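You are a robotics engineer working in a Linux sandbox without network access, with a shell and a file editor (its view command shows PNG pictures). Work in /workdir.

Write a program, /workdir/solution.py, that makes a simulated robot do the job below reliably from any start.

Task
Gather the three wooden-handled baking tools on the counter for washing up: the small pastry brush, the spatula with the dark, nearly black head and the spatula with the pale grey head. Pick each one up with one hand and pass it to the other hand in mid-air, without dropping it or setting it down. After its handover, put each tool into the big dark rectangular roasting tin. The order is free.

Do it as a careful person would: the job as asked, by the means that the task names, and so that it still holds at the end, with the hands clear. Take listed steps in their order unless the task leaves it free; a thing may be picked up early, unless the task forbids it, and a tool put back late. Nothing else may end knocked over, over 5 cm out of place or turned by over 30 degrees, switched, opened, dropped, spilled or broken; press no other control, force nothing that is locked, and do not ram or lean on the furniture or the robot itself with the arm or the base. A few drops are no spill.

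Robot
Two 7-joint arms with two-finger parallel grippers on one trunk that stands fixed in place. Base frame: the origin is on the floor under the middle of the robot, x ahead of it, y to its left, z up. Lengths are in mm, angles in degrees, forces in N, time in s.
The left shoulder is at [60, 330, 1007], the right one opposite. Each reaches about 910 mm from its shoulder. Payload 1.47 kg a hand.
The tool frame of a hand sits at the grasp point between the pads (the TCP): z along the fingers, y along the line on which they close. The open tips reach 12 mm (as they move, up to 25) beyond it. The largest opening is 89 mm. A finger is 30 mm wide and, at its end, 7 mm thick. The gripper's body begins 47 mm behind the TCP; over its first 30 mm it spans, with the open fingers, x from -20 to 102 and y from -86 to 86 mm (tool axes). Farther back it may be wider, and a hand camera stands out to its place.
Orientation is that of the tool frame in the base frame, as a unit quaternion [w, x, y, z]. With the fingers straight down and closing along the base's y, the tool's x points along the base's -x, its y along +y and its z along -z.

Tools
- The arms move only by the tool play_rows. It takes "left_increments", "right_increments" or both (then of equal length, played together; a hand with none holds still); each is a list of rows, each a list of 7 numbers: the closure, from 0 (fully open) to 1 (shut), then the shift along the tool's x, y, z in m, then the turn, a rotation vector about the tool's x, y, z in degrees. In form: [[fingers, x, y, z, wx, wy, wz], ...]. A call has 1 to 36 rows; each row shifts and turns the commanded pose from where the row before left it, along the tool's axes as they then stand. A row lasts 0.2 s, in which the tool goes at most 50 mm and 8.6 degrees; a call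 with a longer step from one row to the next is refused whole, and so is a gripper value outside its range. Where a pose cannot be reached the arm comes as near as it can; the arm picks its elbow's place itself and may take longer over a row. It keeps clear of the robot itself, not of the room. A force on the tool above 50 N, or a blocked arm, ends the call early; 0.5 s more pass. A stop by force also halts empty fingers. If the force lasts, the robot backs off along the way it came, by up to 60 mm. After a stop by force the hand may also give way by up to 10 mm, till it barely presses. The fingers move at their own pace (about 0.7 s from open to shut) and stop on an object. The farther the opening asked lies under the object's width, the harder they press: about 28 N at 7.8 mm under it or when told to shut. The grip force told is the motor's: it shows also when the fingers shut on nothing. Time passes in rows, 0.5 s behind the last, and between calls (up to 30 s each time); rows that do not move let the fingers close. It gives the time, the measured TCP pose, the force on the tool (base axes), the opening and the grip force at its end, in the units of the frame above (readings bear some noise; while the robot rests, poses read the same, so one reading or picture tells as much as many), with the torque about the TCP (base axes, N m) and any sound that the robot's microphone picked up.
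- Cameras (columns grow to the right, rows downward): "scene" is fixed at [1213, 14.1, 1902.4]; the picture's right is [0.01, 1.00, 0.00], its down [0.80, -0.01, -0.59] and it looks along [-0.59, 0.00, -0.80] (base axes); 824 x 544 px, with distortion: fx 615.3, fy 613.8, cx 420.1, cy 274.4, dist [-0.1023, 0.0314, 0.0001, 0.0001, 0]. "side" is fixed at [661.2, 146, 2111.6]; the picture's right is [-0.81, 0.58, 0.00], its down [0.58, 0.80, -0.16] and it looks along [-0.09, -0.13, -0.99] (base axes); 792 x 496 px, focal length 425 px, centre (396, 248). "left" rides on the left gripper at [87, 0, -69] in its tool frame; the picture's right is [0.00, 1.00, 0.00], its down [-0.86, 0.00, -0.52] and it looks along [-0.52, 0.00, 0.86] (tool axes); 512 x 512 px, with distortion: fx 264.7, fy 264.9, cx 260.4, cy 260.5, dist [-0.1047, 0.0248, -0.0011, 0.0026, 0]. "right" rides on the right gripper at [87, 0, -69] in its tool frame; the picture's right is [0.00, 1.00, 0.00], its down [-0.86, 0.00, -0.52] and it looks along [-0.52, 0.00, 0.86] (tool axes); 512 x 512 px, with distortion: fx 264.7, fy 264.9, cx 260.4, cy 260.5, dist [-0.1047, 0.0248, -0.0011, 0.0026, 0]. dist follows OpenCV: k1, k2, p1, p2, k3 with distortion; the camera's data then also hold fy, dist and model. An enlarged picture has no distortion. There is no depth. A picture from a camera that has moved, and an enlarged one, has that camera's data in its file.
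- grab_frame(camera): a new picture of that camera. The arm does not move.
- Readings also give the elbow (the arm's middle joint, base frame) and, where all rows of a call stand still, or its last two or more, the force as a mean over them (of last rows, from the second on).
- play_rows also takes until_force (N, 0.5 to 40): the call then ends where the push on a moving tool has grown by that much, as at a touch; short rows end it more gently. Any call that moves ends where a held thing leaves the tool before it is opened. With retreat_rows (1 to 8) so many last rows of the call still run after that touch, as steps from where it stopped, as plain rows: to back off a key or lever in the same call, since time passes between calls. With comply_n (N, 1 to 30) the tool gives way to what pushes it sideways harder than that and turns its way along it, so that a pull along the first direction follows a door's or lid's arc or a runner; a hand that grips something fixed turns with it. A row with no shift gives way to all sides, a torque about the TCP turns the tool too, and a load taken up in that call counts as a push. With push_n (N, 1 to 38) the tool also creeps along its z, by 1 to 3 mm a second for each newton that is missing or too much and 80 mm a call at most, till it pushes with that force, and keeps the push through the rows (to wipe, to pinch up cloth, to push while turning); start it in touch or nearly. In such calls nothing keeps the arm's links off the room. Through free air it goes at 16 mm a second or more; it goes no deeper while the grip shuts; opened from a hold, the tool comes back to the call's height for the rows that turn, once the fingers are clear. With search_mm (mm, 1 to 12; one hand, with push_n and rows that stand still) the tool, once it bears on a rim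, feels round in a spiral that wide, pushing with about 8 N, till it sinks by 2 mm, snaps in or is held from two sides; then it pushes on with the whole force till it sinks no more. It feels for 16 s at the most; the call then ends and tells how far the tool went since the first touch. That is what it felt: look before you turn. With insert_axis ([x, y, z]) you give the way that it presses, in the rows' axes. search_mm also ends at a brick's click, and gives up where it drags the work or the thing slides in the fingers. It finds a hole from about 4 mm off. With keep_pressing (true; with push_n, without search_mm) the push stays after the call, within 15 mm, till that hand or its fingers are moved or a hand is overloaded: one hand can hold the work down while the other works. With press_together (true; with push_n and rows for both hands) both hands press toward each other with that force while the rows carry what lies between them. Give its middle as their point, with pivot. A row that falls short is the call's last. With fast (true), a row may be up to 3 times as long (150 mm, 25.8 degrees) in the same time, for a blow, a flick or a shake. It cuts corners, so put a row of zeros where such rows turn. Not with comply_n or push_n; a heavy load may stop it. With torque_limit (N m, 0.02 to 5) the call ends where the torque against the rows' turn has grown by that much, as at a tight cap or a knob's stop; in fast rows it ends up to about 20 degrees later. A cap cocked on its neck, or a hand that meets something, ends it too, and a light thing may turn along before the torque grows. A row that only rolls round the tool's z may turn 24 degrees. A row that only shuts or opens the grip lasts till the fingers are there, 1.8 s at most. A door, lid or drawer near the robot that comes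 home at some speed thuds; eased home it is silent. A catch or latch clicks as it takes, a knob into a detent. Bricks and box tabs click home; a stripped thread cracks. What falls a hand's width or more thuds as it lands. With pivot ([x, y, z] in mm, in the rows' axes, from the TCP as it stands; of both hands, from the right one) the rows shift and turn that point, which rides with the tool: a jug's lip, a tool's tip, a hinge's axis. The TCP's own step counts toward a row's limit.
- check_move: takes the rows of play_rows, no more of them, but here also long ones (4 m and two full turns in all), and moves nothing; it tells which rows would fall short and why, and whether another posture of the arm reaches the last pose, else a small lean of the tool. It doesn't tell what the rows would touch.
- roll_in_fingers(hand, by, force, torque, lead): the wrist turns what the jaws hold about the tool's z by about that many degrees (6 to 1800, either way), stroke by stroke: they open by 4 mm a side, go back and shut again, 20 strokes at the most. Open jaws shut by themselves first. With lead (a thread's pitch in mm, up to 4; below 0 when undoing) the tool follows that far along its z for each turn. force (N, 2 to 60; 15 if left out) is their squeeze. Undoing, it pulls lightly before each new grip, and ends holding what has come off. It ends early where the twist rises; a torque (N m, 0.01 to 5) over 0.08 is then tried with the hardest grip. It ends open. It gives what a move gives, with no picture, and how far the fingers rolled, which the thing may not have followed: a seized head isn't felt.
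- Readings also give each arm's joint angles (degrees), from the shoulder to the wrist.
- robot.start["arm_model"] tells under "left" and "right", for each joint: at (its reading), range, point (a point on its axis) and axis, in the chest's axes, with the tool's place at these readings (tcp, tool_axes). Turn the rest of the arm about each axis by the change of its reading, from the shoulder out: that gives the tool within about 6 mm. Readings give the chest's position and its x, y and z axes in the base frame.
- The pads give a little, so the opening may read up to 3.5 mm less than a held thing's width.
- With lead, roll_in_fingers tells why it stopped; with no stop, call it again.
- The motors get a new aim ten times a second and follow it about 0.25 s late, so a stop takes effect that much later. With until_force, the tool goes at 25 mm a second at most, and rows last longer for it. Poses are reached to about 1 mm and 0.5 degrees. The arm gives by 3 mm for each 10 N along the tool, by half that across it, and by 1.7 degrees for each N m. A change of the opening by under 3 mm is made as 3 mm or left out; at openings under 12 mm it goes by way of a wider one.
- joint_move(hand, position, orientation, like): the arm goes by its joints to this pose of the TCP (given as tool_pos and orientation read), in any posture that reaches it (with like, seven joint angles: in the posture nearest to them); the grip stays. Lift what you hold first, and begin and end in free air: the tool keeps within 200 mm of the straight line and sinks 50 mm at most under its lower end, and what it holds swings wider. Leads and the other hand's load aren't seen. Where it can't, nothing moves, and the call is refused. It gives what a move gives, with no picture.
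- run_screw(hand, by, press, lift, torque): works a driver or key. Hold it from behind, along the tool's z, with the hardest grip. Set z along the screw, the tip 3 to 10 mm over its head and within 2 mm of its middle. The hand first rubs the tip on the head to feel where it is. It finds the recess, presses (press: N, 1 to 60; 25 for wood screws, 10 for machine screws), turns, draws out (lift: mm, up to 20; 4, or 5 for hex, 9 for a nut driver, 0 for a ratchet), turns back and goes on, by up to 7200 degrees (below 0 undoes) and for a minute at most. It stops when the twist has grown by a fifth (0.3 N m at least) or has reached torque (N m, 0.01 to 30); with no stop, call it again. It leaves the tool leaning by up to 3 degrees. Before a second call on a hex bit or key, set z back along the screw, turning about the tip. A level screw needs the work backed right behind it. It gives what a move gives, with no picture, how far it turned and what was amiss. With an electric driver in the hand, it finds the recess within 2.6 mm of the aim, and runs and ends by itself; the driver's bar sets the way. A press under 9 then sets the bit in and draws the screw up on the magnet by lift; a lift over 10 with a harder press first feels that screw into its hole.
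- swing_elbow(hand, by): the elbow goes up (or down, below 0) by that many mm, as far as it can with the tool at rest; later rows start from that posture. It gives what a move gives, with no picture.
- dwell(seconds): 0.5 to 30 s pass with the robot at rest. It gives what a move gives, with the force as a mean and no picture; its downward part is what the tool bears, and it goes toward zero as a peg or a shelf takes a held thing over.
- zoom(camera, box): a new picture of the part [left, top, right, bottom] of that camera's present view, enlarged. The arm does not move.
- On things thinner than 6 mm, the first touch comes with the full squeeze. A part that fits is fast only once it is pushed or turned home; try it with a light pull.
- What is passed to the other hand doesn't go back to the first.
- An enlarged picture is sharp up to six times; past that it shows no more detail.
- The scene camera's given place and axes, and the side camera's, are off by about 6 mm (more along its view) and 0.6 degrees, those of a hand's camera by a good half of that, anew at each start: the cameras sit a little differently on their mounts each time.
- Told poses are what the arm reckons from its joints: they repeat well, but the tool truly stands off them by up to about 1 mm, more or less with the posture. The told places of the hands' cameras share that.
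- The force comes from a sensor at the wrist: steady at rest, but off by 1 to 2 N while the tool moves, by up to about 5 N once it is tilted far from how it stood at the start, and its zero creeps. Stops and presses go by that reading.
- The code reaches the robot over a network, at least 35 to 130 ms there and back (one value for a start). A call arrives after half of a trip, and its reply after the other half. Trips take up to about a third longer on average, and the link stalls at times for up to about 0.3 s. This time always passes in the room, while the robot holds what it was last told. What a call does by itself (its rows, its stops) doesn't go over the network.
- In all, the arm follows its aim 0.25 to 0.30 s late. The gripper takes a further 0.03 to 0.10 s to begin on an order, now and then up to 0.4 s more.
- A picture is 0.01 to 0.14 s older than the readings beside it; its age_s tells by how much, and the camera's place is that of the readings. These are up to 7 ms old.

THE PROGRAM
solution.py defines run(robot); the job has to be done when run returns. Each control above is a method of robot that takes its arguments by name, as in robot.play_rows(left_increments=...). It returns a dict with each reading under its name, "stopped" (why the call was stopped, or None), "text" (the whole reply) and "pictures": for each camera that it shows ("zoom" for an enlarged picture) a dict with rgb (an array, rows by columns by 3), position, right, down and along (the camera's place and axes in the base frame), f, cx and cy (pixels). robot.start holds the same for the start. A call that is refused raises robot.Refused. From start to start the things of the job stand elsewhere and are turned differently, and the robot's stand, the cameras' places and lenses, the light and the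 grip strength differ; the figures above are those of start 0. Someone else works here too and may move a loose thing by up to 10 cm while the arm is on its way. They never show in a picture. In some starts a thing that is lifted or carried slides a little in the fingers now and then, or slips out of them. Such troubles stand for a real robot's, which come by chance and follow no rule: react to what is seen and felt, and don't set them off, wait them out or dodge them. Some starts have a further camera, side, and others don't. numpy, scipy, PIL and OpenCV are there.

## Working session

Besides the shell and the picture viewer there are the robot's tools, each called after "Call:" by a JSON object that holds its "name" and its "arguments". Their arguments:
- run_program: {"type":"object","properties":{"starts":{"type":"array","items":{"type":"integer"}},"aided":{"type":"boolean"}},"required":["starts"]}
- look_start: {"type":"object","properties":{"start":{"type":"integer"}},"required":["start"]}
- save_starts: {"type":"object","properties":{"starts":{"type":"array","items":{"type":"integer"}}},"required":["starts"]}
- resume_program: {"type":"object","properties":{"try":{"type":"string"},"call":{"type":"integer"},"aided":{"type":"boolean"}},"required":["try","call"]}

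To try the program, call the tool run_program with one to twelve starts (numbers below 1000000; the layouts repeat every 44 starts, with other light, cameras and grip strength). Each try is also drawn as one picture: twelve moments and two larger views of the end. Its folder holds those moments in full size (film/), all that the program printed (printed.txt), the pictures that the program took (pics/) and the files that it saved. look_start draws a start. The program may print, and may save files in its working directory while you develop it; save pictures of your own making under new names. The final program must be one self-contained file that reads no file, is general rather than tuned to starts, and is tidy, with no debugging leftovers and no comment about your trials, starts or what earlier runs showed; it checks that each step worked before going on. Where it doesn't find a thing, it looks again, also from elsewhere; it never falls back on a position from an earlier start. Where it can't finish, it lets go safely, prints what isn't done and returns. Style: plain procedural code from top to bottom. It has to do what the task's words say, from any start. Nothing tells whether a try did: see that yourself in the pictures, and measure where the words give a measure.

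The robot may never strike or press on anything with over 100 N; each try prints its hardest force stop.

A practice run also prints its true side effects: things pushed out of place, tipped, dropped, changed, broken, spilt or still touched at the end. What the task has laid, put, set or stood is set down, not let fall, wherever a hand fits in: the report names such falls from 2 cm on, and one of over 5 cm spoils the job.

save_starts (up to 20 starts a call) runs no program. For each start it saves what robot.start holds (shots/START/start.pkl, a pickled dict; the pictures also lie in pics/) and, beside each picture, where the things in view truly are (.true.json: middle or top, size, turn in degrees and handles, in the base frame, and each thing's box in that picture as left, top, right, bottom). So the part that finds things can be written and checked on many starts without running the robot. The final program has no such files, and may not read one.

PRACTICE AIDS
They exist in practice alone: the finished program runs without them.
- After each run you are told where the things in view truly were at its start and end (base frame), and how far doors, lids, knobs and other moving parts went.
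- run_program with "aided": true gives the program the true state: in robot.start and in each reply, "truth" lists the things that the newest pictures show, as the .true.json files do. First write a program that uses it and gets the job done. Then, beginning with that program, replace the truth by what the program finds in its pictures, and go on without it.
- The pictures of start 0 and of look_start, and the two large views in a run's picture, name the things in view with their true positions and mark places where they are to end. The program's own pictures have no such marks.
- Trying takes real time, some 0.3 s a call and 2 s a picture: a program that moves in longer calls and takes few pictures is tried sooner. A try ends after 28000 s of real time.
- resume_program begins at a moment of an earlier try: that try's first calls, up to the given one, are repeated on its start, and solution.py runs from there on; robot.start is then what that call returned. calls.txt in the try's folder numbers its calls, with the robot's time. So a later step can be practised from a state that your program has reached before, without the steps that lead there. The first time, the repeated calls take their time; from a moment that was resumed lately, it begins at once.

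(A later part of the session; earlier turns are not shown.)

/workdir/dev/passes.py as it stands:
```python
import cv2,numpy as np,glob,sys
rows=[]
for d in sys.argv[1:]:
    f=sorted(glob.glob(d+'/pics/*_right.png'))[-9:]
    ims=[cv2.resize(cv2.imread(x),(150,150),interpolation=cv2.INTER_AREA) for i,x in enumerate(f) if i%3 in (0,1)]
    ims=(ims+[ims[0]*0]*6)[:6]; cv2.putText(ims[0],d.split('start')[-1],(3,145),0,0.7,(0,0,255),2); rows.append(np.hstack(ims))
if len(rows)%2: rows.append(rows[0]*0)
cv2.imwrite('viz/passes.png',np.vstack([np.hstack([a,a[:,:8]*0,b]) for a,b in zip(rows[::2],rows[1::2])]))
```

View /workdir/viz/passes.png

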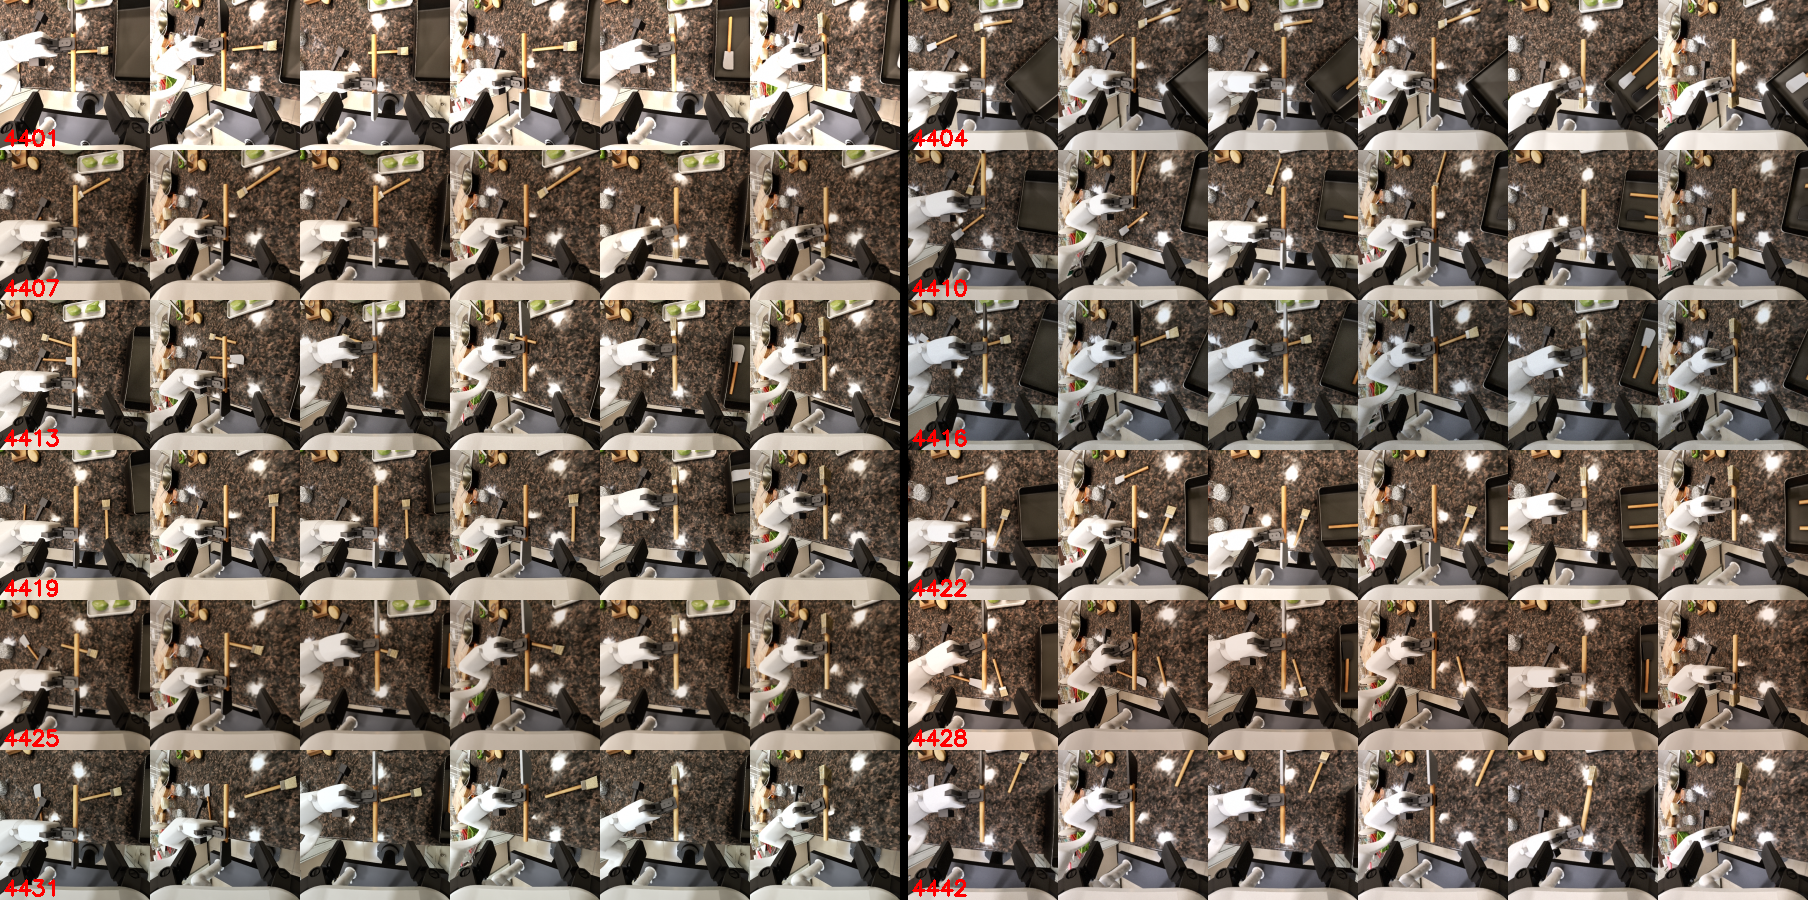

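View /workdir/viz/a.png

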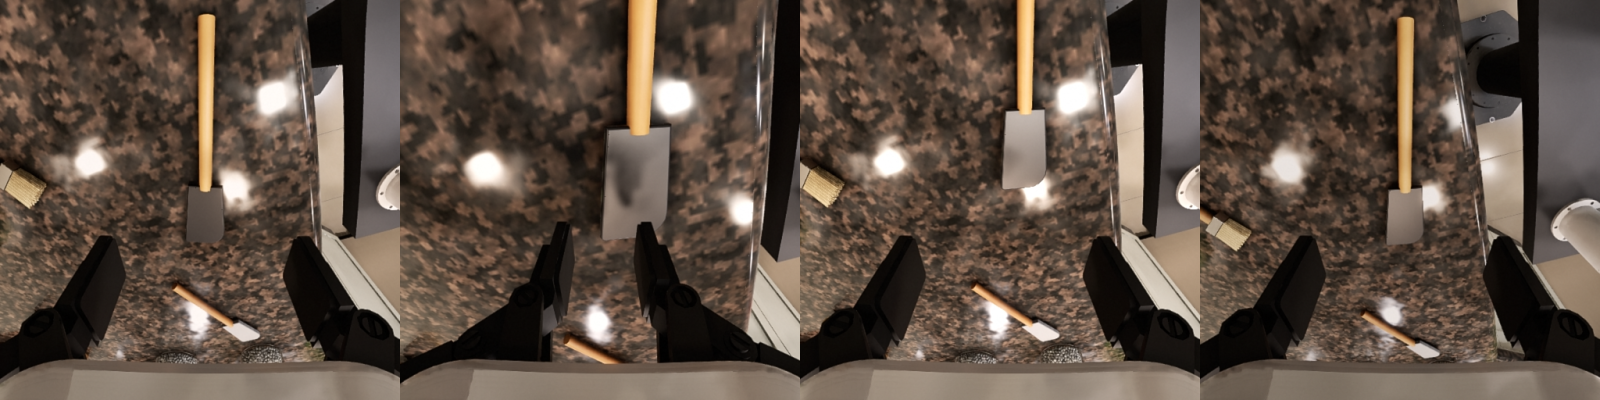

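Call:
{"name": "run_program", "arguments": {"starts": [88000,88002,88003,88005,88006,88008,88009,88011,88012,88014,88015,88017]}}

```text
start 88000: the program ran to its end; ended at 289 s after 172 calls; force stops 0; side effects: none; picture: runs/021_start88000/film.png
truly, at the start (base frame, mm): pastry brush middle [784.0, 144.0, 923.0], turned -161.0 degrees; turkey roaster middle [618.0, -323.0, 955.0], turned 14.0 degrees; spatula middle [516.0, 88.0, 922.0], turned -83.0 degrees; spatula middle [716.0, 349.0, 922.0], turned 38.0 degrees
truly, at the end (base frame, mm): pastry brush middle [591.0, -329.0, 927.0], turned -166.0 degrees; turkey roaster middle [618.0, -323.0, 955.0], turned 14.0 degrees; spatula middle [605.0, -273.0, 926.0], turned 15.0 degrees; spatula middle [628.0, -368.0, 926.0], turned 14.0 degrees; paper towel roll middle [685.0, -598.0, 1077.0], turned 180.0 degrees; sugar jar middle [529.0, 630.0, 962.0], turned 180.0 degrees
truly, parts that move: nut cracker lever turns from -60 (shut) to 0 (open) degrees: -60 at the start, -60 to -60 on the way, -60 at the end; spinner basket turns from 0 (shut) to 360 (open) degrees: -0 at the start, -0 to -0 on the way, -0 at the end; salad spinner crank turns from 0 (shut) to 360 (open) degrees: -0 at the start, -0 to -0 on the way, -0 at the end; salad spinner lid turns from 0 (shut) to 100 (open) degrees: -0 at the start, -0 to -0 on the way, -0 at the end; tortilla press lid turns from 0 (shut) to 100 (open) degrees: 100 at the start, 100 to 100 on the way, 100 at the end
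The dark spatula was passed to the right hand and lies in the tin.
The pale spatula was passed to the right hand and lies in the tin.
The pastry brush was passed to the right hand and lies in the tin.

start 88002: the program ran to its end; ended at 244 s after 153 calls; force stops 0; side effects: none; picture: runs/021_start88002/film.png
truly, at the start (base frame, mm): pastry brush middle [611.0, 192.0, 923.0], turned 5.0 degrees; turkey roaster middle [600.0, -297.0, 955.0], turned 2.0 degrees; spatula middle [422.0, 157.0, 922.0], turned -76.0 degrees; spatula middle [443.0, 368.0, 922.0], turned 7.0 degrees
truly, at the end (base frame, mm): pastry brush middle [592.0, -302.0, 927.0], turned 1.0 degrees; turkey roaster middle [600.0, -297.0, 955.0], turned 2.0 degrees; spatula middle [602.0, -354.0, 926.0], turned 1.0 degrees; spatula middle [598.0, -245.0, 926.0], turned 2.0 degrees; paper towel roll middle [635.0, -548.0, 1077.0], turned -180.0 degrees; sugar jar middle [478.0, 680.0, 962.0], turned 180.0 degrees; paper towel stand middle [635.0, -548.0, 1072.0], turned -180.0 degrees
truly, parts that move: tortilla press lid turns from 0 (shut) to 100 (open) degrees: 100 at the start, 100 to 100 on the way, 100 at the end; salad spinner crank turns from 0 (shut) to 360 (open) degrees: -0 at the start, -0 to -0 on the way, -0 at the end; salad spinner lid turns from 0 (shut) to 100 (open) degrees: -0 at the start, -0 to -0 on the way, -0 at the end; spinner basket turns from 0 (shut) to 360 (open) degrees: -0 at the start, -0 to -0 on the way, -0 at the end
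The dark spatula was passed to the right hand and lies in the tin.
The pale spatula was passed to the right hand and lies in the tin.
The pastry brush was passed to the right hand and lies in the tin.

start 88003: the program ran to its end; ended at 250 s after 156 calls; force stops 0; side effects: none; picture: runs/021_start88003/film.png
truly, at the start (base frame, mm): pastry brush middle [752.0, -121.0, 923.0], turned -6.0 degrees; turkey roaster middle [700.0, -302.0, 955.0], turned 180.0 degrees; spatula middle [511.0, 122.0, 922.0], turned -97.0 degrees; spatula middle [882.0, 188.0, 922.0], turned -21.0 degrees
truly, at the end (base frame, mm): pastry brush middle [671.0, -301.0, 927.0], turned -1.0 degrees; turkey roaster middle [700.0, -302.0, 955.0], turned 180.0 degrees; spatula middle [699.0, -348.0, 926.0], turned -1.0 degrees; spatula middle [702.0, -250.0, 926.0], turned -1.0 degrees; sugar jar middle [579.0, 630.0, 962.0], turned 180.0 degrees
truly, parts that move: tortilla press lid turns from 0 (shut) to 100 (open) degrees: 100 at the start, 100 to 100 on the way, 100 at the end; salad spinner crank turns from 0 (shut) to 360 (open) degrees: -0 at the start, -0 to -0 on the way, -0 at the end; salad spinner lid turns from 0 (shut) to 100 (open) degrees: -0 at the start, -0 to -0 on the way, -0 at the end; spinner basket turns from 0 (shut) to 360 (open) degrees: -0 at the start, -0 to -0 on the way, -0 at the end; nut cracker lever turns from -60 (shut) to 0 (open) degrees: -60 at the start, -60 to -60 on the way, -60 at the end
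The dark spatula was passed to the right hand and lies in the tin.
The pale spatula was passed to the right hand and lies in the tin.
The pastry brush was passed to the right hand and lies in the tin.

start 88005: the program ran to its end; ended at 259 s after 156 calls; force stops 0; side effects: none; picture: runs/021_start88005/film.png
truly, at the start (base frame, mm): pastry brush middle [720.0, -111.0, 923.0], turned -126.0 degrees; turkey roaster middle [547.0, -383.0, 955.0], turned -10.0 degrees; spatula middle [467.0, 70.0, 922.0], turned -93.0 degrees; spatula middle [701.0, 129.0, 922.0], turned -40.0 degrees
truly, at the end (base frame, mm): pastry brush middle [520.0, -373.0, 927.0], turned 169.0 degrees; turkey roaster middle [547.0, -383.0, 955.0], turned -10.0 degrees; spatula middle [538.0, -425.0, 926.0], turned -11.0 degrees; spatula middle [559.0, -315.0, 926.0], turned -11.0 degrees; sugar jar middle [479.0, 580.0, 962.0], turned 180.0 degrees; paper towel roll middle [635.0, -648.0, 1077.0], turned 180.0 degrees
truly, parts that move: salad spinner crank turns from 0 (shut) to 360 (open) degrees: -0 at the start, -0 to -0 on the way, -0 at the end; salad spinner lid turns from 0 (shut) to 100 (open) degrees: -0 at the start, -0 to -0 on the way, -0 at the end; spinner basket turns from 0 (shut) to 360 (open) degrees: -0 at the start, -0 to -0 on the way, -0 at the end; tortilla press lid turns from 0 (shut) to 100 (open) degrees: 100 at the start, 100 to 100 on the way, 100 at the end; nut cracker lever turns from -60 (shut) to 0 (open) degrees: -60 at the start, -60 to -60 on the way, -60 at the end
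The dark spatula was passed to the right hand and lies in the tin.
The pale spatula was passed to the right hand and lies in the tin.
The pastry brush was passed to the right hand and lies in the tin.

start 88006: the program ran to its end; ended at 251 s after 153 calls; force stops 0; side effects: none; picture: runs/021_start88006/film.png
truly, at the start (base frame, mm): pastry brush middle [754.0, -170.0, 923.0], turned -13.0 degrees; turkey roaster middle [700.0, -389.0, 955.0], turned -180.0 degrees; spatula middle [537.0, 30.0, 922.0], turned -69.0 degrees; spatula middle [763.0, 139.0, 922.0], turned -17.0 degrees
truly, at the end (base frame, mm): pastry brush middle [693.0, -379.0, 927.0], turned -1.0 degrees; turkey roaster middle [700.0, -389.0, 955.0], turned 180.0 degrees; spatula middle [699.0, -331.0, 926.0], turned 0.0 degrees; spatula middle [701.0, -433.0, 926.0], turned -1.0 degrees; sugar jar middle [578.0, 580.0, 962.0], turned 180.0 degrees
truly, parts that move: tortilla press lid turns from 0 (shut) to 100 (open) degrees: 100 at the start, 100 to 100 on the way, 100 at the end; spinner basket turns from 0 (shut) to 360 (open) degrees: -0 at the start, -0 to -0 on the way, -0 at the end; salad spinner crank turns from 0 (shut) to 360 (open) degrees: -0 at the start, -0 to -0 on the way, -0 at the end; salad spinner lid turns from 0 (shut) to 100 (open) degrees: -0 at the start, -0 to -0 on the way, -0 at the end
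The dark spatula was passed to the right hand and lies in the tin.
The pale spatula was passed to the right hand and lies in the tin.
The pastry brush was passed to the right hand and lies in the tin.

start 88008: the program ran to its end; ended at 256 s after 164 calls; force stops 0; side effects: none; picture: runs/021_start88008/film.png
truly, at the start (base frame, mm): pastry brush middle [562.0, -81.0, 923.0], turned 179.0 degrees; turkey roaster middle [510.0, -306.0, 955.0], turned -177.0 degrees; spatula middle [666.0, 131.0, 922.0], turned -62.0 degrees; spatula middle [746.0, 380.0, 922.0], turned 174.0 degrees
truly, at the end (base frame, mm): pastry brush middle [482.0, -316.0, 927.0], turned -177.0 degrees; turkey roaster middle [510.0, -306.0, 955.0], turned -177.0 degrees; spatula middle [512.0, -361.0, 926.0], turned 1.0 degrees; spatula middle [506.0, -258.0, 926.0], turned -177.0 degrees; paper towel roll middle [685.0, -548.0, 1077.0], turned -180.0 degrees
truly, parts that move: tortilla press lid turns from 0 (shut) to 100 (open) degrees: 100 at the start, 100 to 100 on the way, 100 at the end; salad spinner crank turns from 0 (shut) to 360 (open) degrees: -0 at the start, -0 to -0 on the way, -0 at the end; salad spinner lid turns from 0 (shut) to 100 (open) degrees: -0 at the start, -0 to -0 on the way, -0 at the end; spinner basket turns from 0 (shut) to 360 (open) degrees: -0 at the start, -0 to -0 on the way, -0 at the end; nut cracker lever turns from -60 (shut) to 0 (open) degrees: -60 at the start, -60 to -60 on the way, -60 at the end
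The dark spatula was passed to the right hand and lies in the tin.
The pale spatula was passed to the right hand and lies in the tin.
The pastry brush was passed to the right hand and lies in the tin.

start 88009: the program ran to its end; ended at 264 s after 156 calls; force stops 0; side effects: none; picture: runs/021_start88009/film.png
truly, at the start (base frame, mm): pastry brush middle [783.0, 64.0, 923.0], turned 125.0 degrees; turkey roaster middle [750.0, -260.0, 955.0], turned 180.0 degrees; spatula middle [491.0, 94.0, 922.0], turned 76.0 degrees; spatula middle [800.0, 435.0, 922.0], turned 172.0 degrees
truly, at the end (base frame, mm): pastry brush middle [723.0, -284.0, 932.0], turned 179.0 degrees; turkey roaster middle [750.0, -260.0, 955.0], turned 180.0 degrees; spatula middle [720.0, -320.0, 926.0], turned 179.0 degrees; spatula middle [720.0, -250.0, 926.0], turned 179.0 degrees; sugar jar middle [579.0, 630.0, 962.0], turned 180.0 degrees
truly, parts that move: tortilla press lid turns from 0 (shut) to 100 (open) degrees: 100 at the start, 100 to 100 on the way, 100 at the end; nut cracker lever turns from -60 (shut) to 0 (open) degrees: -60 at the start, -60 to -60 on the way, -60 at the end; spinner basket turns from 0 (shut) to 360 (open) degrees: -0 at the start, -0 to -0 on the way, -0 at the end; salad spinner crank turns from 0 (shut) to 360 (open) degrees: -0 at the start, -0 to -0 on the way, -0 at the end; salad spinner lid turns from 0 (shut) to 100 (open) degrees: -0 at the start, -0 to -0 on the way, -0 at the end
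The dark spatula was passed to the right hand and lies in the tin.
The pale spatula was passed to the right hand and lies in the tin.
The pastry brush was passed to the right hand and lies in the tin.

start 88011: the program ran to its end; ended at 247 s after 153 calls; force stops 0; side effects: none; picture: runs/021_start88011/film.png
truly, at the start (base frame, mm): pastry brush middle [743.0, -43.0, 923.0], turned 168.0 degrees; turkey roaster middle [584.0, -364.0, 955.0], turned 173.0 degrees; spatula middle [455.0, 95.0, 922.0], turned 84.0 degrees; spatula middle [695.0, 102.0, 922.0], turned -3.0 degrees
truly, at the end (base frame, mm): pastry brush middle [557.0, -351.0, 927.0], turned 173.0 degrees; turkey roaster middle [584.0, -364.0, 955.0], turned 173.0 degrees; spatula middle [575.0, -408.0, 926.0], turned 173.0 degrees; spatula middle [591.0, -299.0, 926.0], turned -9.0 degrees; paper towel roll middle [685.0, -598.0, 1077.0], turned 180.0 degrees; sugar jar middle [529.0, 630.0, 962.0], turned 180.0 degrees
truly, parts that move: tortilla press lid turns from 0 (shut) to 100 (open) degrees: 100 at the start, 100 to 100 on the way, 100 at the end; spinner basket turns from 0 (shut) to 360 (open) degrees: -0 at the start, -0 to -0 on the way, -0 at the end; salad spinner crank turns from 0 (shut) to 360 (open) degrees: -0 at the start, -0 to -0 on the way, -0 at the end; salad spinner lid turns from 0 (shut) to 100 (open) degrees: -0 at the start, -0 to -0 on the way, -0 at the end
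The dark spatula was passed to the right hand and lies in the tin.
The pale spatula was passed to the right hand and lies in the tin.
The pastry brush was passed to the right hand and lies in the tin.

start 88012: the program ran to its end; ended at 247 s after 153 calls; force stops 0; side effects: none; picture: runs/021_start88012/film.png
truly, at the start (base frame, mm): pastry brush middle [479.0, -96.0, 923.0], turned 122.0 degrees; turkey roaster middle [583.0, -378.0, 955.0], turned 7.0 degrees; spatula middle [604.0, 73.0, 922.0], turned -163.0 degrees; spatula middle [439.0, 274.0, 922.0], turned 95.0 degrees
truly, at the end (base frame, mm): pastry brush middle [580.0, -378.0, 927.0], turned -173.0 degrees; turkey roaster middle [583.0, -378.0, 955.0], turned 7.0 degrees; spatula middle [575.0, -330.0, 926.0], turned -173.0 degrees; spatula middle [588.0, -428.0, 926.0], turned -173.0 degrees; sugar jar middle [479.0, 580.0, 962.0], turned 180.0 degrees; paper towel roll middle [635.0, -648.0, 1077.0], turned 180.0 degrees
truly, parts that move: tortilla press lid turns from 0 (shut) to 100 (open) degrees: 100 at the start, 100 to 100 on the way, 100 at the end
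The dark spatula was passed to the right hand and lies in the tin.
The pale spatula was passed to the right hand and lies in the tin.
The pastry brush was passed to the right hand and lies in the tin.

start 88014: the program ran to its end; ended at 253 s after 153 calls; force stops 0; side effects: none; picture: runs/021_start88014/film.png
truly, at the start (base frame, mm): pastry brush middle [771.0, -3.0, 923.0], turned 123.0 degrees; turkey roaster middle [605.0, -300.0, 955.0], turned -175.0 degrees; spatula middle [520.0, 245.0, 922.0], turned -59.0 degrees; spatula middle [722.0, 323.0, 922.0], turned 49.0 degrees
truly, at the end (base frame, mm): pastry brush middle [578.0, -300.0, 927.0], turned -175.0 degrees; turkey roaster middle [605.0, -300.0, 955.0], turned -175.0 degrees; spatula middle [602.0, -244.0, 926.0], turned 5.0 degrees; spatula middle [612.0, -345.0, 926.0], turned 5.0 degrees; sugar jar middle [579.0, 630.0, 962.0], turned 180.0 degrees
truly, parts that move: nut cracker lever turns from -60 (shut) to 0 (open) degrees: -60 at the start, -60 to -60 on the way, -60 at the end; spinner basket turns from 0 (shut) to 360 (open) degrees: -0 at the start, -0 to -0 on the way, -0 at the end; salad spinner crank turns from 0 (shut) to 360 (open) degrees: -0 at the start, -0 to -0 on the way, -0 at the end; salad spinner lid turns from 0 (shut) to 100 (open) degrees: -0 at the start, -0 to -0 on the way, -0 at the end; tortilla press lid turns from 0 (shut) to 100 (open) degrees: 100 at the start, 100 to 100 on the way, 100 at the end
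The dark spatula was passed to the right hand and lies in the tin.
The pale spatula was passed to the right hand and lies in the tin.
The pastry brush was passed to the right hand and lies in the tin.

start 88015: the program ran to its end; ended at 287 s after 164 calls; force stops 0; side effects: none; picture: runs/021_start88015/film.png
truly, at the start (base frame, mm): pastry brush middle [604.0, -65.0, 923.0], turned -32.0 degrees; turkey roaster middle [681.0, -374.0, 955.0], turned 92.0 degrees; spatula middle [518.0, 165.0, 922.0], turned -97.0 degrees; spatula middle [706.0, 303.0, 922.0], turned 104.0 degrees
truly, at the end (base frame, mm): pastry brush middle [693.0, -364.0, 927.0], turned -88.0 degrees; turkey roaster middle [681.0, -374.0, 955.0], turned 92.0 degrees; spatula middle [744.0, -370.0, 926.0], turned -88.0 degrees; spatula middle [632.0, -371.0, 926.0], turned 92.0 degrees; sugar jar middle [579.0, 580.0, 962.0], turned 180.0 degrees
truly, parts that move: tortilla press lid turns from 0 (shut) to 100 (open) degrees: 100 at the start, 100 to 100 on the way, 100 at the end
The dark spatula was passed to the right hand and lies in the tin.
The pale spatula was passed to the right hand and lies in the tin.
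The pastry brush was passed to the right hand and lies in the tin.

start 88017: the program ran to its end; ended at 265 s after 156 calls; force stops 0; side effects: none; picture: runs/021_start88017/film.png
truly, at the start (base frame, mm): pastry brush middle [457.0, -47.0, 923.0], turned -102.0 degrees; turkey roaster middle [638.0, -310.0, 955.0], turned 180.0 degrees; spatula middle [485.0, 246.0, 922.0], turned -50.0 degrees; spatula middle [718.0, 87.0, 922.0], turned -103.0 degrees
truly, at the end (base frame, mm): pastry brush middle [614.0, -306.0, 927.0], turned 0.0 degrees; turkey roaster middle [638.0, -310.0, 955.0], turned 180.0 degrees; spatula middle [637.0, -356.0, 926.0], turned 0.0 degrees; spatula middle [638.0, -257.0, 926.0], turned -1.0 degrees; sugar jar middle [479.0, 580.0, 962.0], turned 180.0 degrees; paper towel roll middle [635.0, -648.0, 1077.0], turned 180.0 degrees
truly, parts that move: tortilla press lid turns from 0 (shut) to 100 (open) degrees: 100 at the start, 100 to 100 on the way, 100 at the end; salad spinner crank turns from 0 (shut) to 360 (open) degrees: -0 at the start, -0 to -0 on the way, -0 at the end; salad spinner lid turns from 0 (shut) to 100 (open) degrees: -0 at the start, -0 to -0 on the way, -0 at the end; spinner basket turns from 0 (shut) to 360 (open) degrees: -0 at the start, -0 to -0 on the way, -0 at the end
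The dark spatula was passed to the right hand and lies in the tin.
The pale spatula was passed to the right hand and lies in the tin.
The pastry brush was passed to the right hand and lies in the tin.
```

```bash
cd /workdir && cat > dev/ends.py <<'E'
import cv2,sys,numpy as np
ims=[]
for d in sys.argv[1:]:
    im=cv2.imread(d+'/film.png')[600:850,760:1160].copy(); im=cv2.resize(im,(320,200),interpolation=cv2.INTER_AREA)
    cv2.putText(im,d.split('start')[-1],(3,192),0,0.7,(0,0,255),2); ims.append(im)
while len(ims)%4: ims.append(ims[0]*0)
cv2.imwrite('viz/ends.png',np.vstack([np.hstack(ims[i:i+4]) for i in range(0,len(ims),4)]))
E
python3 dev/ends.py runs/021_start*; python3 dev/passes.py runs/021_start*
```

```text
(no output)
```

View /workdir/viz/ends.png

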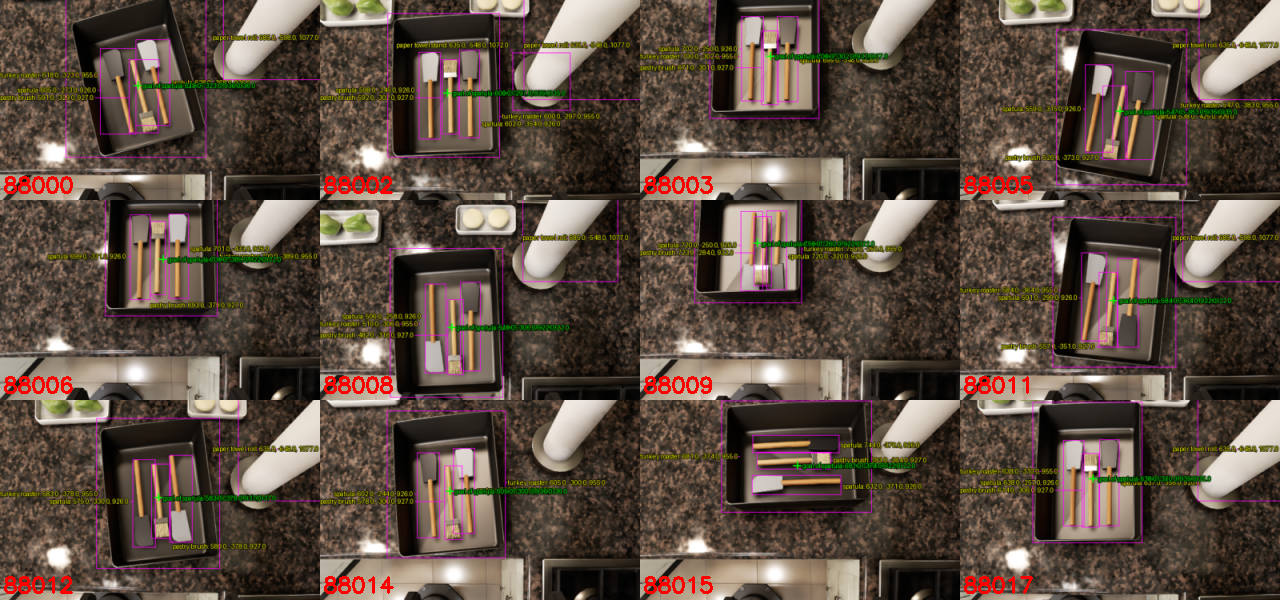

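View /workdir/viz/passes.png

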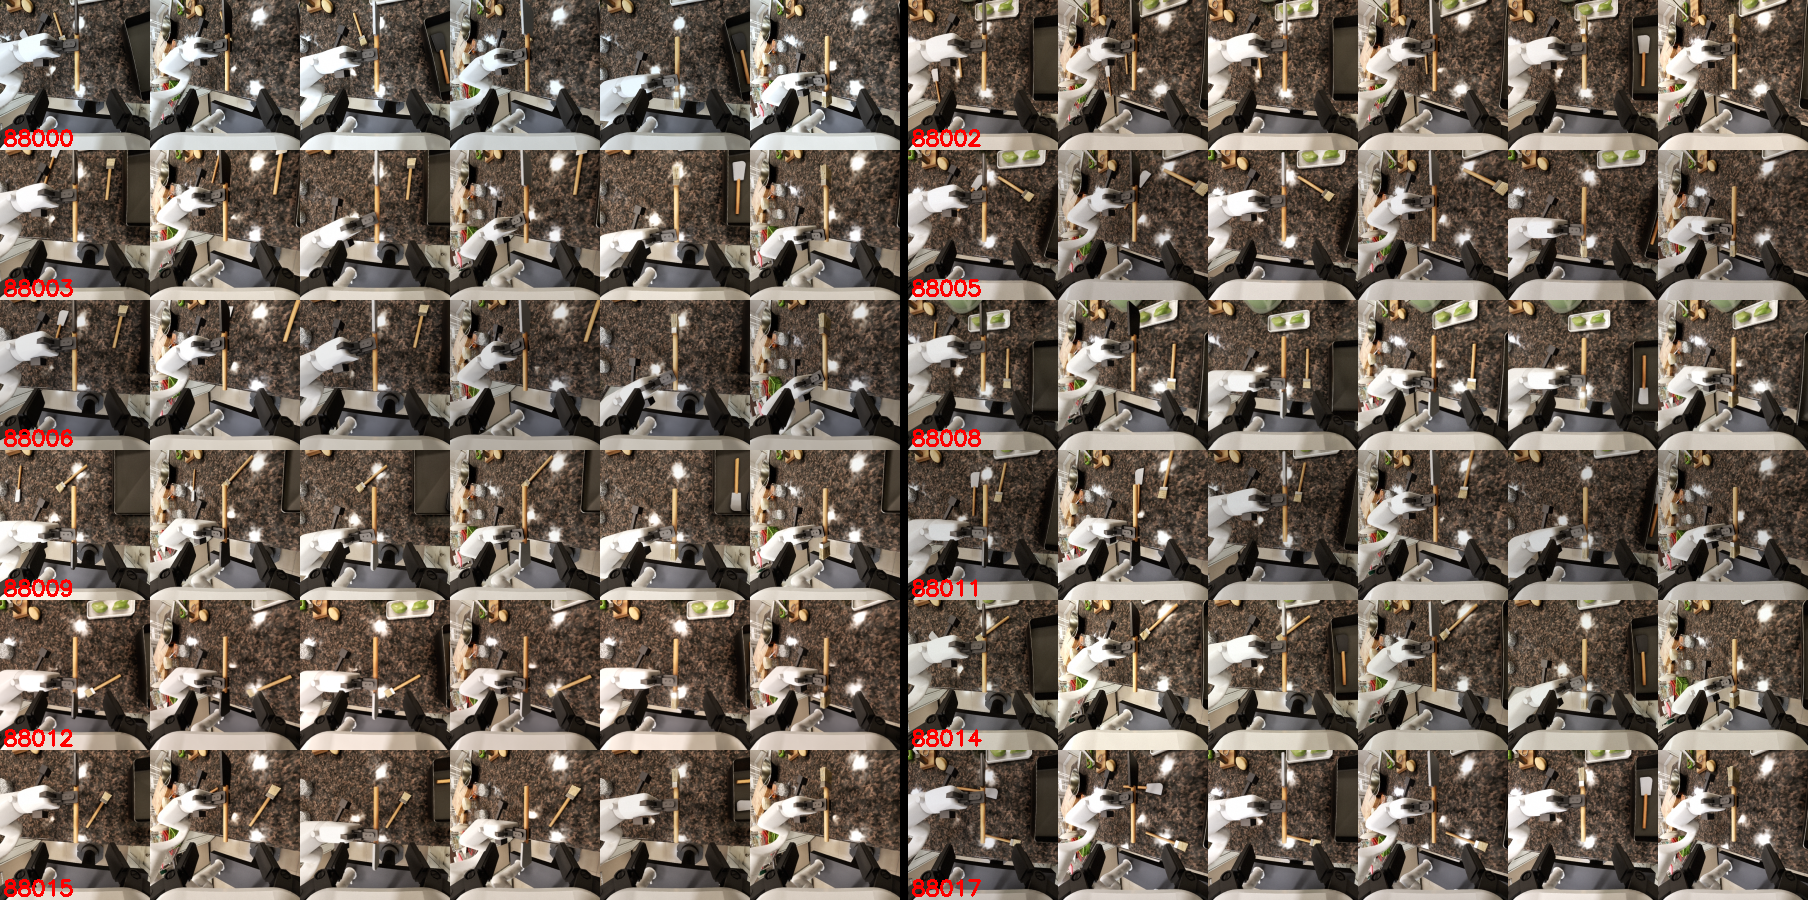

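Call:
{"name": "run_program", "arguments": {"starts": [440018,440020,440021,440023,440024,440026,440027,440029,440030,440032]}}

```text
start 440018: the program ran to its end; ended at 258 s after 153 calls; force stops 0; side effects: none; picture: runs/022_start440018/film.png
truly, at the start (base frame, mm): pastry brush middle [676.0, 112.0, 923.0], turned 72.0 degrees; turkey roaster middle [727.0, -238.0, 955.0], turned 85.0 degrees; spatula middle [511.0, 125.0, 922.0], turned 83.0 degrees; spatula middle [511.0, 397.0, 922.0], turned 53.0 degrees
truly, at the end (base frame, mm): pastry brush middle [731.0, -259.0, 927.0], turned -94.0 degrees; turkey roaster middle [727.0, -238.0, 955.0], turned 85.0 degrees; spatula middle [680.0, -233.0, 926.0], turned -95.0 degrees; spatula middle [775.0, -239.0, 926.0], turned 86.0 degrees; paper towel roll middle [685.0, -548.0, 1077.0], turned -180.0 degrees
truly, parts that move: tortilla press lid turns from 0 (shut) to 100 (open) degrees: 100 at the start, 100 to 100 on the way, 100 at the end
The dark spatula was passed to the right hand and lies in the tin.
The pale spatula was passed to the right hand and lies in the tin.
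The pastry brush was passed to the right hand and lies in the tin.

start 440020: the program ran to its end; ended at 262 s after 160 calls; force stops 0; side effects: none; picture: runs/022_start440020/film.png
truly, at the start (base frame, mm): pastry brush middle [770.0, -11.0, 923.0], turned 48.0 degrees; turkey roaster middle [524.0, -304.0, 955.0], turned 177.0 degrees; spatula middle [472.0, 262.0, 922.0], turned 16.0 degrees; spatula middle [783.0, 392.0, 922.0], turned -96.0 degrees
truly, at the end (base frame, mm): pastry brush middle [531.0, -295.0, 927.0], turned -4.0 degrees; turkey roaster middle [524.0, -304.0, 955.0], turned 177.0 degrees; spatula middle [521.0, -348.0, 926.0], turned -4.0 degrees; spatula middle [526.0, -253.0, 926.0], turned 176.0 degrees; paper towel roll middle [685.0, -598.0, 1077.0], turned 180.0 degrees; sugar jar middle [529.0, 630.0, 962.0], turned 180.0 degrees
truly, parts that move: tortilla press lid turns from 0 (shut) to 100 (open) degrees: 100 at the start, 100 to 100 on the way, 100 at the end; nut cracker lever turns from -60 (shut) to 0 (open) degrees: -60 at the start, -60 to -60 on the way, -60 at the end; salad spinner crank turns from 0 (shut) to 360 (open) degrees: -0 at the start, -0 to -0 on the way, -0 at the end; salad spinner lid turns from 0 (shut) to 100 (open) degrees: -0 at the start, -0 to -0 on the way, -0 at the end; spinner basket turns from 0 (shut) to 360 (open) degrees: -0 at the start, -0 to -0 on the way, -0 at the end
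The dark spatula was passed to the right hand and lies in the tin.
The pale spatula was passed to the right hand and lies in the tin.
The pastry brush was passed to the right hand and lies in the tin.

start 440021: the program ran to its end; ended at 262 s after 157 calls; force stops 0; side effects: none; picture: runs/022_start440021/film.png
truly, at the start (base frame, mm): pastry brush middle [803.0, 169.0, 923.0], turned 109.0 degrees; turkey roaster middle [527.0, -189.0, 955.0], turned 13.0 degrees; spatula middle [500.0, 29.0, 922.0], turned 1.0 degrees; spatula middle [504.0, 463.0, 922.0], turned 14.0 degrees
truly, at the end (base frame, mm): pastry brush middle [533.0, -186.0, 927.0], turned -167.0 degrees; turkey roaster middle [527.0, -189.0, 955.0], turned 13.0 degrees; spatula middle [540.0, -245.0, 926.0], turned 11.0 degrees; spatula middle [515.0, -123.0, 926.0], turned 13.0 degrees; paper towel roll middle [685.0, -548.0, 1077.0], turned 180.0 degrees
truly, parts that move: salad spinner crank turns from 0 (shut) to 360 (open) degrees: -0 at the start, -0 to -0 on the way, -0 at the end; salad spinner lid turns from 0 (shut) to 100 (open) degrees: -0 at the start, -0 to -0 on the way, -0 at the end; spinner basket turns from 0 (shut) to 360 (open) degrees: -0 at the start, -0 to -0 on the way, -0 at the end; nut cracker lever turns from -60 (shut) to 0 (open) degrees: -60 at the start, -60 to -60 on the way, -60 at the end; tortilla press lid turns from 0 (shut) to 100 (open) degrees: 100 at the start, 100 to 100 on the way, 100 at the end
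The dark spatula was passed to the right hand and lies in the tin.
The pale spatula was passed to the right hand and lies in the tin.
The pastry brush was passed to the right hand and lies in the tin.

start 440023: the program ran to its end; ended at 257 s after 154 calls; force stops 0; side effects: none; picture: runs/022_start440023/film.png
truly, at the start (base frame, mm): pastry brush middle [755.0, -58.0, 923.0], turned 177.0 degrees; turkey roaster middle [650.0, -305.0, 955.0], turned 180.0 degrees; spatula middle [730.0, 271.0, 922.0], turned 39.0 degrees; spatula middle [502.0, 208.0, 922.0], turned 78.0 degrees
truly, at the end (base frame, mm): pastry brush middle [622.0, -308.0, 927.0], turned 180.0 degrees; turkey roaster middle [650.0, -305.0, 955.0], turned 180.0 degrees; spatula middle [648.0, -364.0, 926.0], turned 1.0 degrees; spatula middle [647.0, -257.0, 926.0], turned 180.0 degrees; paper towel roll middle [685.0, -598.0, 1077.0], turned 180.0 degrees; sugar jar middle [529.0, 630.0, 962.0], turned 180.0 degrees
truly, parts that move: tortilla press lid turns from 0 (shut) to 100 (open) degrees: 100 at the start, 100 to 100 on the way, 100 at the end; nut cracker lever turns from -60 (shut) to 0 (open) degrees: -60 at the start, -60 to -60 on the way, -60 at the end; spinner basket turns from 0 (shut) to 360 (open) degrees: -0 at the start, -0 to -0 on the way, -0 at the end; salad spinner crank turns from 0 (shut) to 360 (open) degrees: -0 at the start, -0 to -0 on the way, -0 at the end; salad spinner lid turns from 0 (shut) to 100 (open) degrees: -0 at the start, -0 to -0 on the way, -0 at the end
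The dark spatula was passed to the right hand and lies in the tin.
The pale spatula was passed to the right hand and lies in the tin.
The pastry brush was passed to the right hand and lies in the tin.

start 440024: the program ran to its end; ended at 251 s after 153 calls; force stops 0; side effects: none; picture: runs/022_start440024/film.png
truly, at the start (base frame, mm): pastry brush middle [596.0, 4.0, 923.0], turned 79.0 degrees; turkey roaster middle [558.0, -316.0, 955.0], turned -17.0 degrees; spatula middle [516.0, 313.0, 922.0], turned -84.0 degrees; spatula middle [705.0, 341.0, 922.0], turned -20.0 degrees
truly, at the end (base frame, mm): pastry brush middle [531.0, -305.0, 927.0], turned 163.0 degrees; turkey roaster middle [558.0, -316.0, 955.0], turned -17.0 degrees; spatula middle [544.0, -358.0, 926.0], turned -17.0 degrees; spatula middle [573.0, -266.0, 926.0], turned -17.0 degrees; paper towel roll middle [635.0, -598.0, 1077.0], turned 180.0 degrees; sugar jar middle [479.0, 630.0, 962.0], turned 180.0 degrees
truly, parts that move: tortilla press lid turns from 0 (shut) to 100 (open) degrees: 100 at the start, 100 to 100 on the way, 100 at the end; salad spinner crank turns from 0 (shut) to 360 (open) degrees: -0 at the start, -0 to -0 on the way, -0 at the end; salad spinner lid turns from 0 (shut) to 100 (open) degrees: -0 at the start, -0 to -0 on the way, -0 at the end; spinner basket turns from 0 (shut) to 360 (open) degrees: -0 at the start, -0 to -0 on the way, -0 at the end; nut cracker lever turns from -60 (shut) to 0 (open) degrees: -60 at the start, -60 to -60 on the way, -60 at the end
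The dark spatula was passed to the right hand and lies in the tin.
The pale spatula was passed to the right hand and lies in the tin.
The pastry brush was passed to the right hand and lies in the tin.

start 440026: the program ran to its end; ended at 259 s after 153 calls; force stops 0; side effects: none; picture: runs/022_start440026/film.png
truly, at the start (base frame, mm): pastry brush middle [552.0, -85.0, 923.0], turned -96.0 degrees; turkey roaster middle [609.0, -337.0, 955.0], turned -177.0 degrees; spatula middle [523.0, 219.0, 922.0], turned 142.0 degrees; spatula middle [714.0, 219.0, 922.0], turned -105.0 degrees
truly, at the end (base frame, mm): pastry brush middle [633.0, -340.0, 927.0], turned 4.0 degrees; turkey roaster middle [609.0, -337.0, 955.0], turned -177.0 degrees; spatula middle [605.0, -289.0, 926.0], turned -177.0 degrees; spatula middle [609.0, -401.0, 926.0], turned -178.0 degrees; paper towel roll middle [685.0, -598.0, 1077.0], turned 180.0 degrees; sugar jar middle [529.0, 630.0, 962.0], turned 180.0 degrees
truly, parts that move: tortilla press lid turns from 0 (shut) to 100 (open) degrees: 100 at the start, 100 to 100 on the way, 100 at the end; spinner basket turns from 0 (shut) to 360 (open) degrees: -0 at the start, -0 to -0 on the way, -0 at the end; salad spinner crank turns from 0 (shut) to 360 (open) degrees: -0 at the start, -0 to -0 on the way, -0 at the end; salad spinner lid turns from 0 (shut) to 100 (open) degrees: -0 at the start, -0 to -0 on the way, -0 at the end
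The dark spatula was passed to the right hand and lies in the tin.
The pale spatula was passed to the right hand and lies in the tin.
The pastry brush was passed to the right hand and lies in the tin.

start 440027: the program ran to its end; ended at 262 s after 153 calls; force stops 0; side effects: none; picture: runs/022_start440027/film.png
truly, at the start (base frame, mm): pastry brush middle [696.0, -2.0, 923.0], turned -57.0 degrees; turkey roaster middle [497.0, -312.0, 955.0], turned 95.0 degrees; spatula middle [493.0, 18.0, 922.0], turned 82.0 degrees; spatula middle [706.0, 363.0, 922.0], turned 159.0 degrees
truly, at the end (base frame, mm): pastry brush middle [499.0, -336.0, 927.0], turned 95.0 degrees; turkey roaster middle [497.0, -312.0, 955.0], turned 95.0 degrees; spatula middle [447.0, -313.0, 926.0], turned 95.0 degrees; spatula middle [543.0, -304.0, 926.0], turned 94.0 degrees; paper towel roll middle [635.0, -598.0, 1077.0], turned 180.0 degrees; sugar jar middle [479.0, 630.0, 962.0], turned 180.0 degrees
truly, parts that move: tortilla press lid turns from 0 (shut) to 100 (open) degrees: 100 at the start, 100 to 100 on the way, 100 at the end; nut cracker lever turns from -60 (shut) to 0 (open) degrees: -60 at the start, -60 to -60 on the way, -60 at the end; salad spinner crank turns from 0 (shut) to 360 (open) degrees: -0 at the start, -0 to -0 on the way, -0 at the end; salad spinner lid turns from 0 (shut) to 100 (open) degrees: -0 at the start, -0 to -0 on the way, -0 at the end; spinner basket turns from 0 (shut) to 360 (open) degrees: -0 at the start, -0 to -0 on the way, -0 at the end
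The dark spatula was passed to the right hand and lies in the tin.
The pale spatula was passed to the right hand and lies in the tin.
The pastry brush was passed to the right hand and lies in the tin.

start 440029: the program ran to its end; ended at 264 s after 156 calls; force stops 0; side effects: none; picture: runs/022_start440029/film.png
truly, at the start (base frame, mm): pastry brush middle [475.0, 141.0, 923.0], turned -24.0 degrees; turkey roaster middle [584.0, -199.0, 955.0], turned -110.0 degrees; spatula middle [657.0, 153.0, 922.0], turned 95.0 degrees; spatula middle [783.0, 264.0, 922.0], turned -117.0 degrees
truly, at the end (base frame, mm): pastry brush middle [592.0, -175.0, 927.0], turned 70.0 degrees; turkey roaster middle [584.0, -199.0, 955.0], turned -110.0 degrees; spatula middle [539.0, -182.0, 926.0], turned -110.0 degrees; spatula middle [643.0, -221.0, 926.0], turned -110.0 degrees; paper towel roll middle [685.0, -548.0, 1077.0], turned 180.0 degrees
truly, parts that move: salad spinner crank turns from 0 (shut) to 360 (open) degrees: -0 at the start, -0 to -0 on the way, -0 at the end; salad spinner lid turns from 0 (shut) to 100 (open) degrees: -0 at the start, -0 to -0 on the way, -0 at the end; spinner basket turns from 0 (shut) to 360 (open) degrees: -0 at the start, -0 to -0 on the way, -0 at the end; tortilla press lid turns from 0 (shut) to 100 (open) degrees: 100 at the start, 100 to 100 on the way, 100 at the end
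The dark spatula was passed to the right hand and lies in the tin.
The pale spatula was passed to the right hand and lies in the tin.
The pastry brush was passed to the right hand and lies in the tin.

start 440030: the program ran to its end; ended at 272 s after 156 calls; force stops 0; side effects: none; picture: runs/022_start440030/film.png
truly, at the start (base frame, mm): pastry brush middle [817.0, 57.0, 923.0], turned -89.0 degrees; turkey roaster middle [656.0, -301.0, 955.0], turned 114.0 degrees; spatula middle [660.0, -22.0, 922.0], turned 170.0 degrees; spatula middle [649.0, 353.0, 922.0], turned -173.0 degrees
truly, at the end (base frame, mm): pastry brush middle [654.0, -295.0, 927.0], turned -66.0 degrees; turkey roaster middle [656.0, -301.0, 955.0], turned 114.0 degrees; spatula middle [599.0, -324.0, 926.0], turned 115.0 degrees; spatula middle [700.0, -280.0, 926.0], turned 114.0 degrees; sugar jar middle [579.0, 630.0, 962.0], turned 180.0 degrees
truly, parts that move: tortilla press lid turns from 0 (shut) to 100 (open) degrees: 100 at the start, 100 to 100 on the way, 100 at the end; salad spinner crank turns from 0 (shut) to 360 (open) degrees: -0 at the start, -0 to -0 on the way, -0 at the end; salad spinner lid turns from 0 (shut) to 100 (open) degrees: -0 at the start, -0 to -0 on the way, -0 at the end; spinner basket turns from 0 (shut) to 360 (open) degrees: -0 at the start, -0 to -0 on the way, -0 at the end
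The dark spatula was passed to the right hand and lies in the tin.
The pale spatula was passed to the right hand and lies in the tin.
The pastry brush was passed to the right hand and lies in the tin.

start 440032: the program ran to its end; ended at 264 s after 166 calls; force stops 0; side effects: none; picture: runs/022_start440032/film.png
truly, at the start (base frame, mm): pastry brush middle [754.0, 125.0, 923.0], turned 79.0 degrees; turkey roaster middle [579.0, -225.0, 955.0], turned -156.0 degrees; spatula middle [447.0, 117.0, 922.0], turned 110.0 degrees; spatula middle [693.0, 397.0, 922.0], turned -171.0 degrees
truly, at the end (base frame, mm): pastry brush middle [596.0, -216.0, 927.0], turned -155.0 degrees; turkey roaster middle [579.0, -225.0, 955.0], turned -156.0 degrees; spatula middle [558.0, -180.0, 926.0], turned -156.0 degrees; spatula middle [599.0, -270.0, 926.0], turned -155.0 degrees; paper towel roll middle [635.0, -598.0, 1077.0], turned 180.0 degrees; sugar jar middle [479.0, 630.0, 962.0], turned 180.0 degrees
truly, parts that move: tortilla press lid turns from 0 (shut) to 100 (open) degrees: 100 at the start, 100 to 100 on the way, 100 at the end; nut cracker lever turns from -60 (shut) to 0 (open) degrees: -60 at the start, -60 to -60 on the way, -60 at the end; salad spinner crank turns from 0 (shut) to 360 (open) degrees: -0 at the start, -0 to -0 on the way, -0 at the end; salad spinner lid turns from 0 (shut) to 100 (open) degrees: -0 at the start, -0 to -0 on the way, -0 at the end; spinner basket turns from 0 (shut) to 360 (open) degrees: -0 at the start, -0 to -0 on the way, -0 at the end
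The dark spatula was passed to the right hand and lies in the tin.
The pale spatula was passed to the right hand and lies in the tin.
The pastry brush was passed to the right hand and lies in the tin.
```

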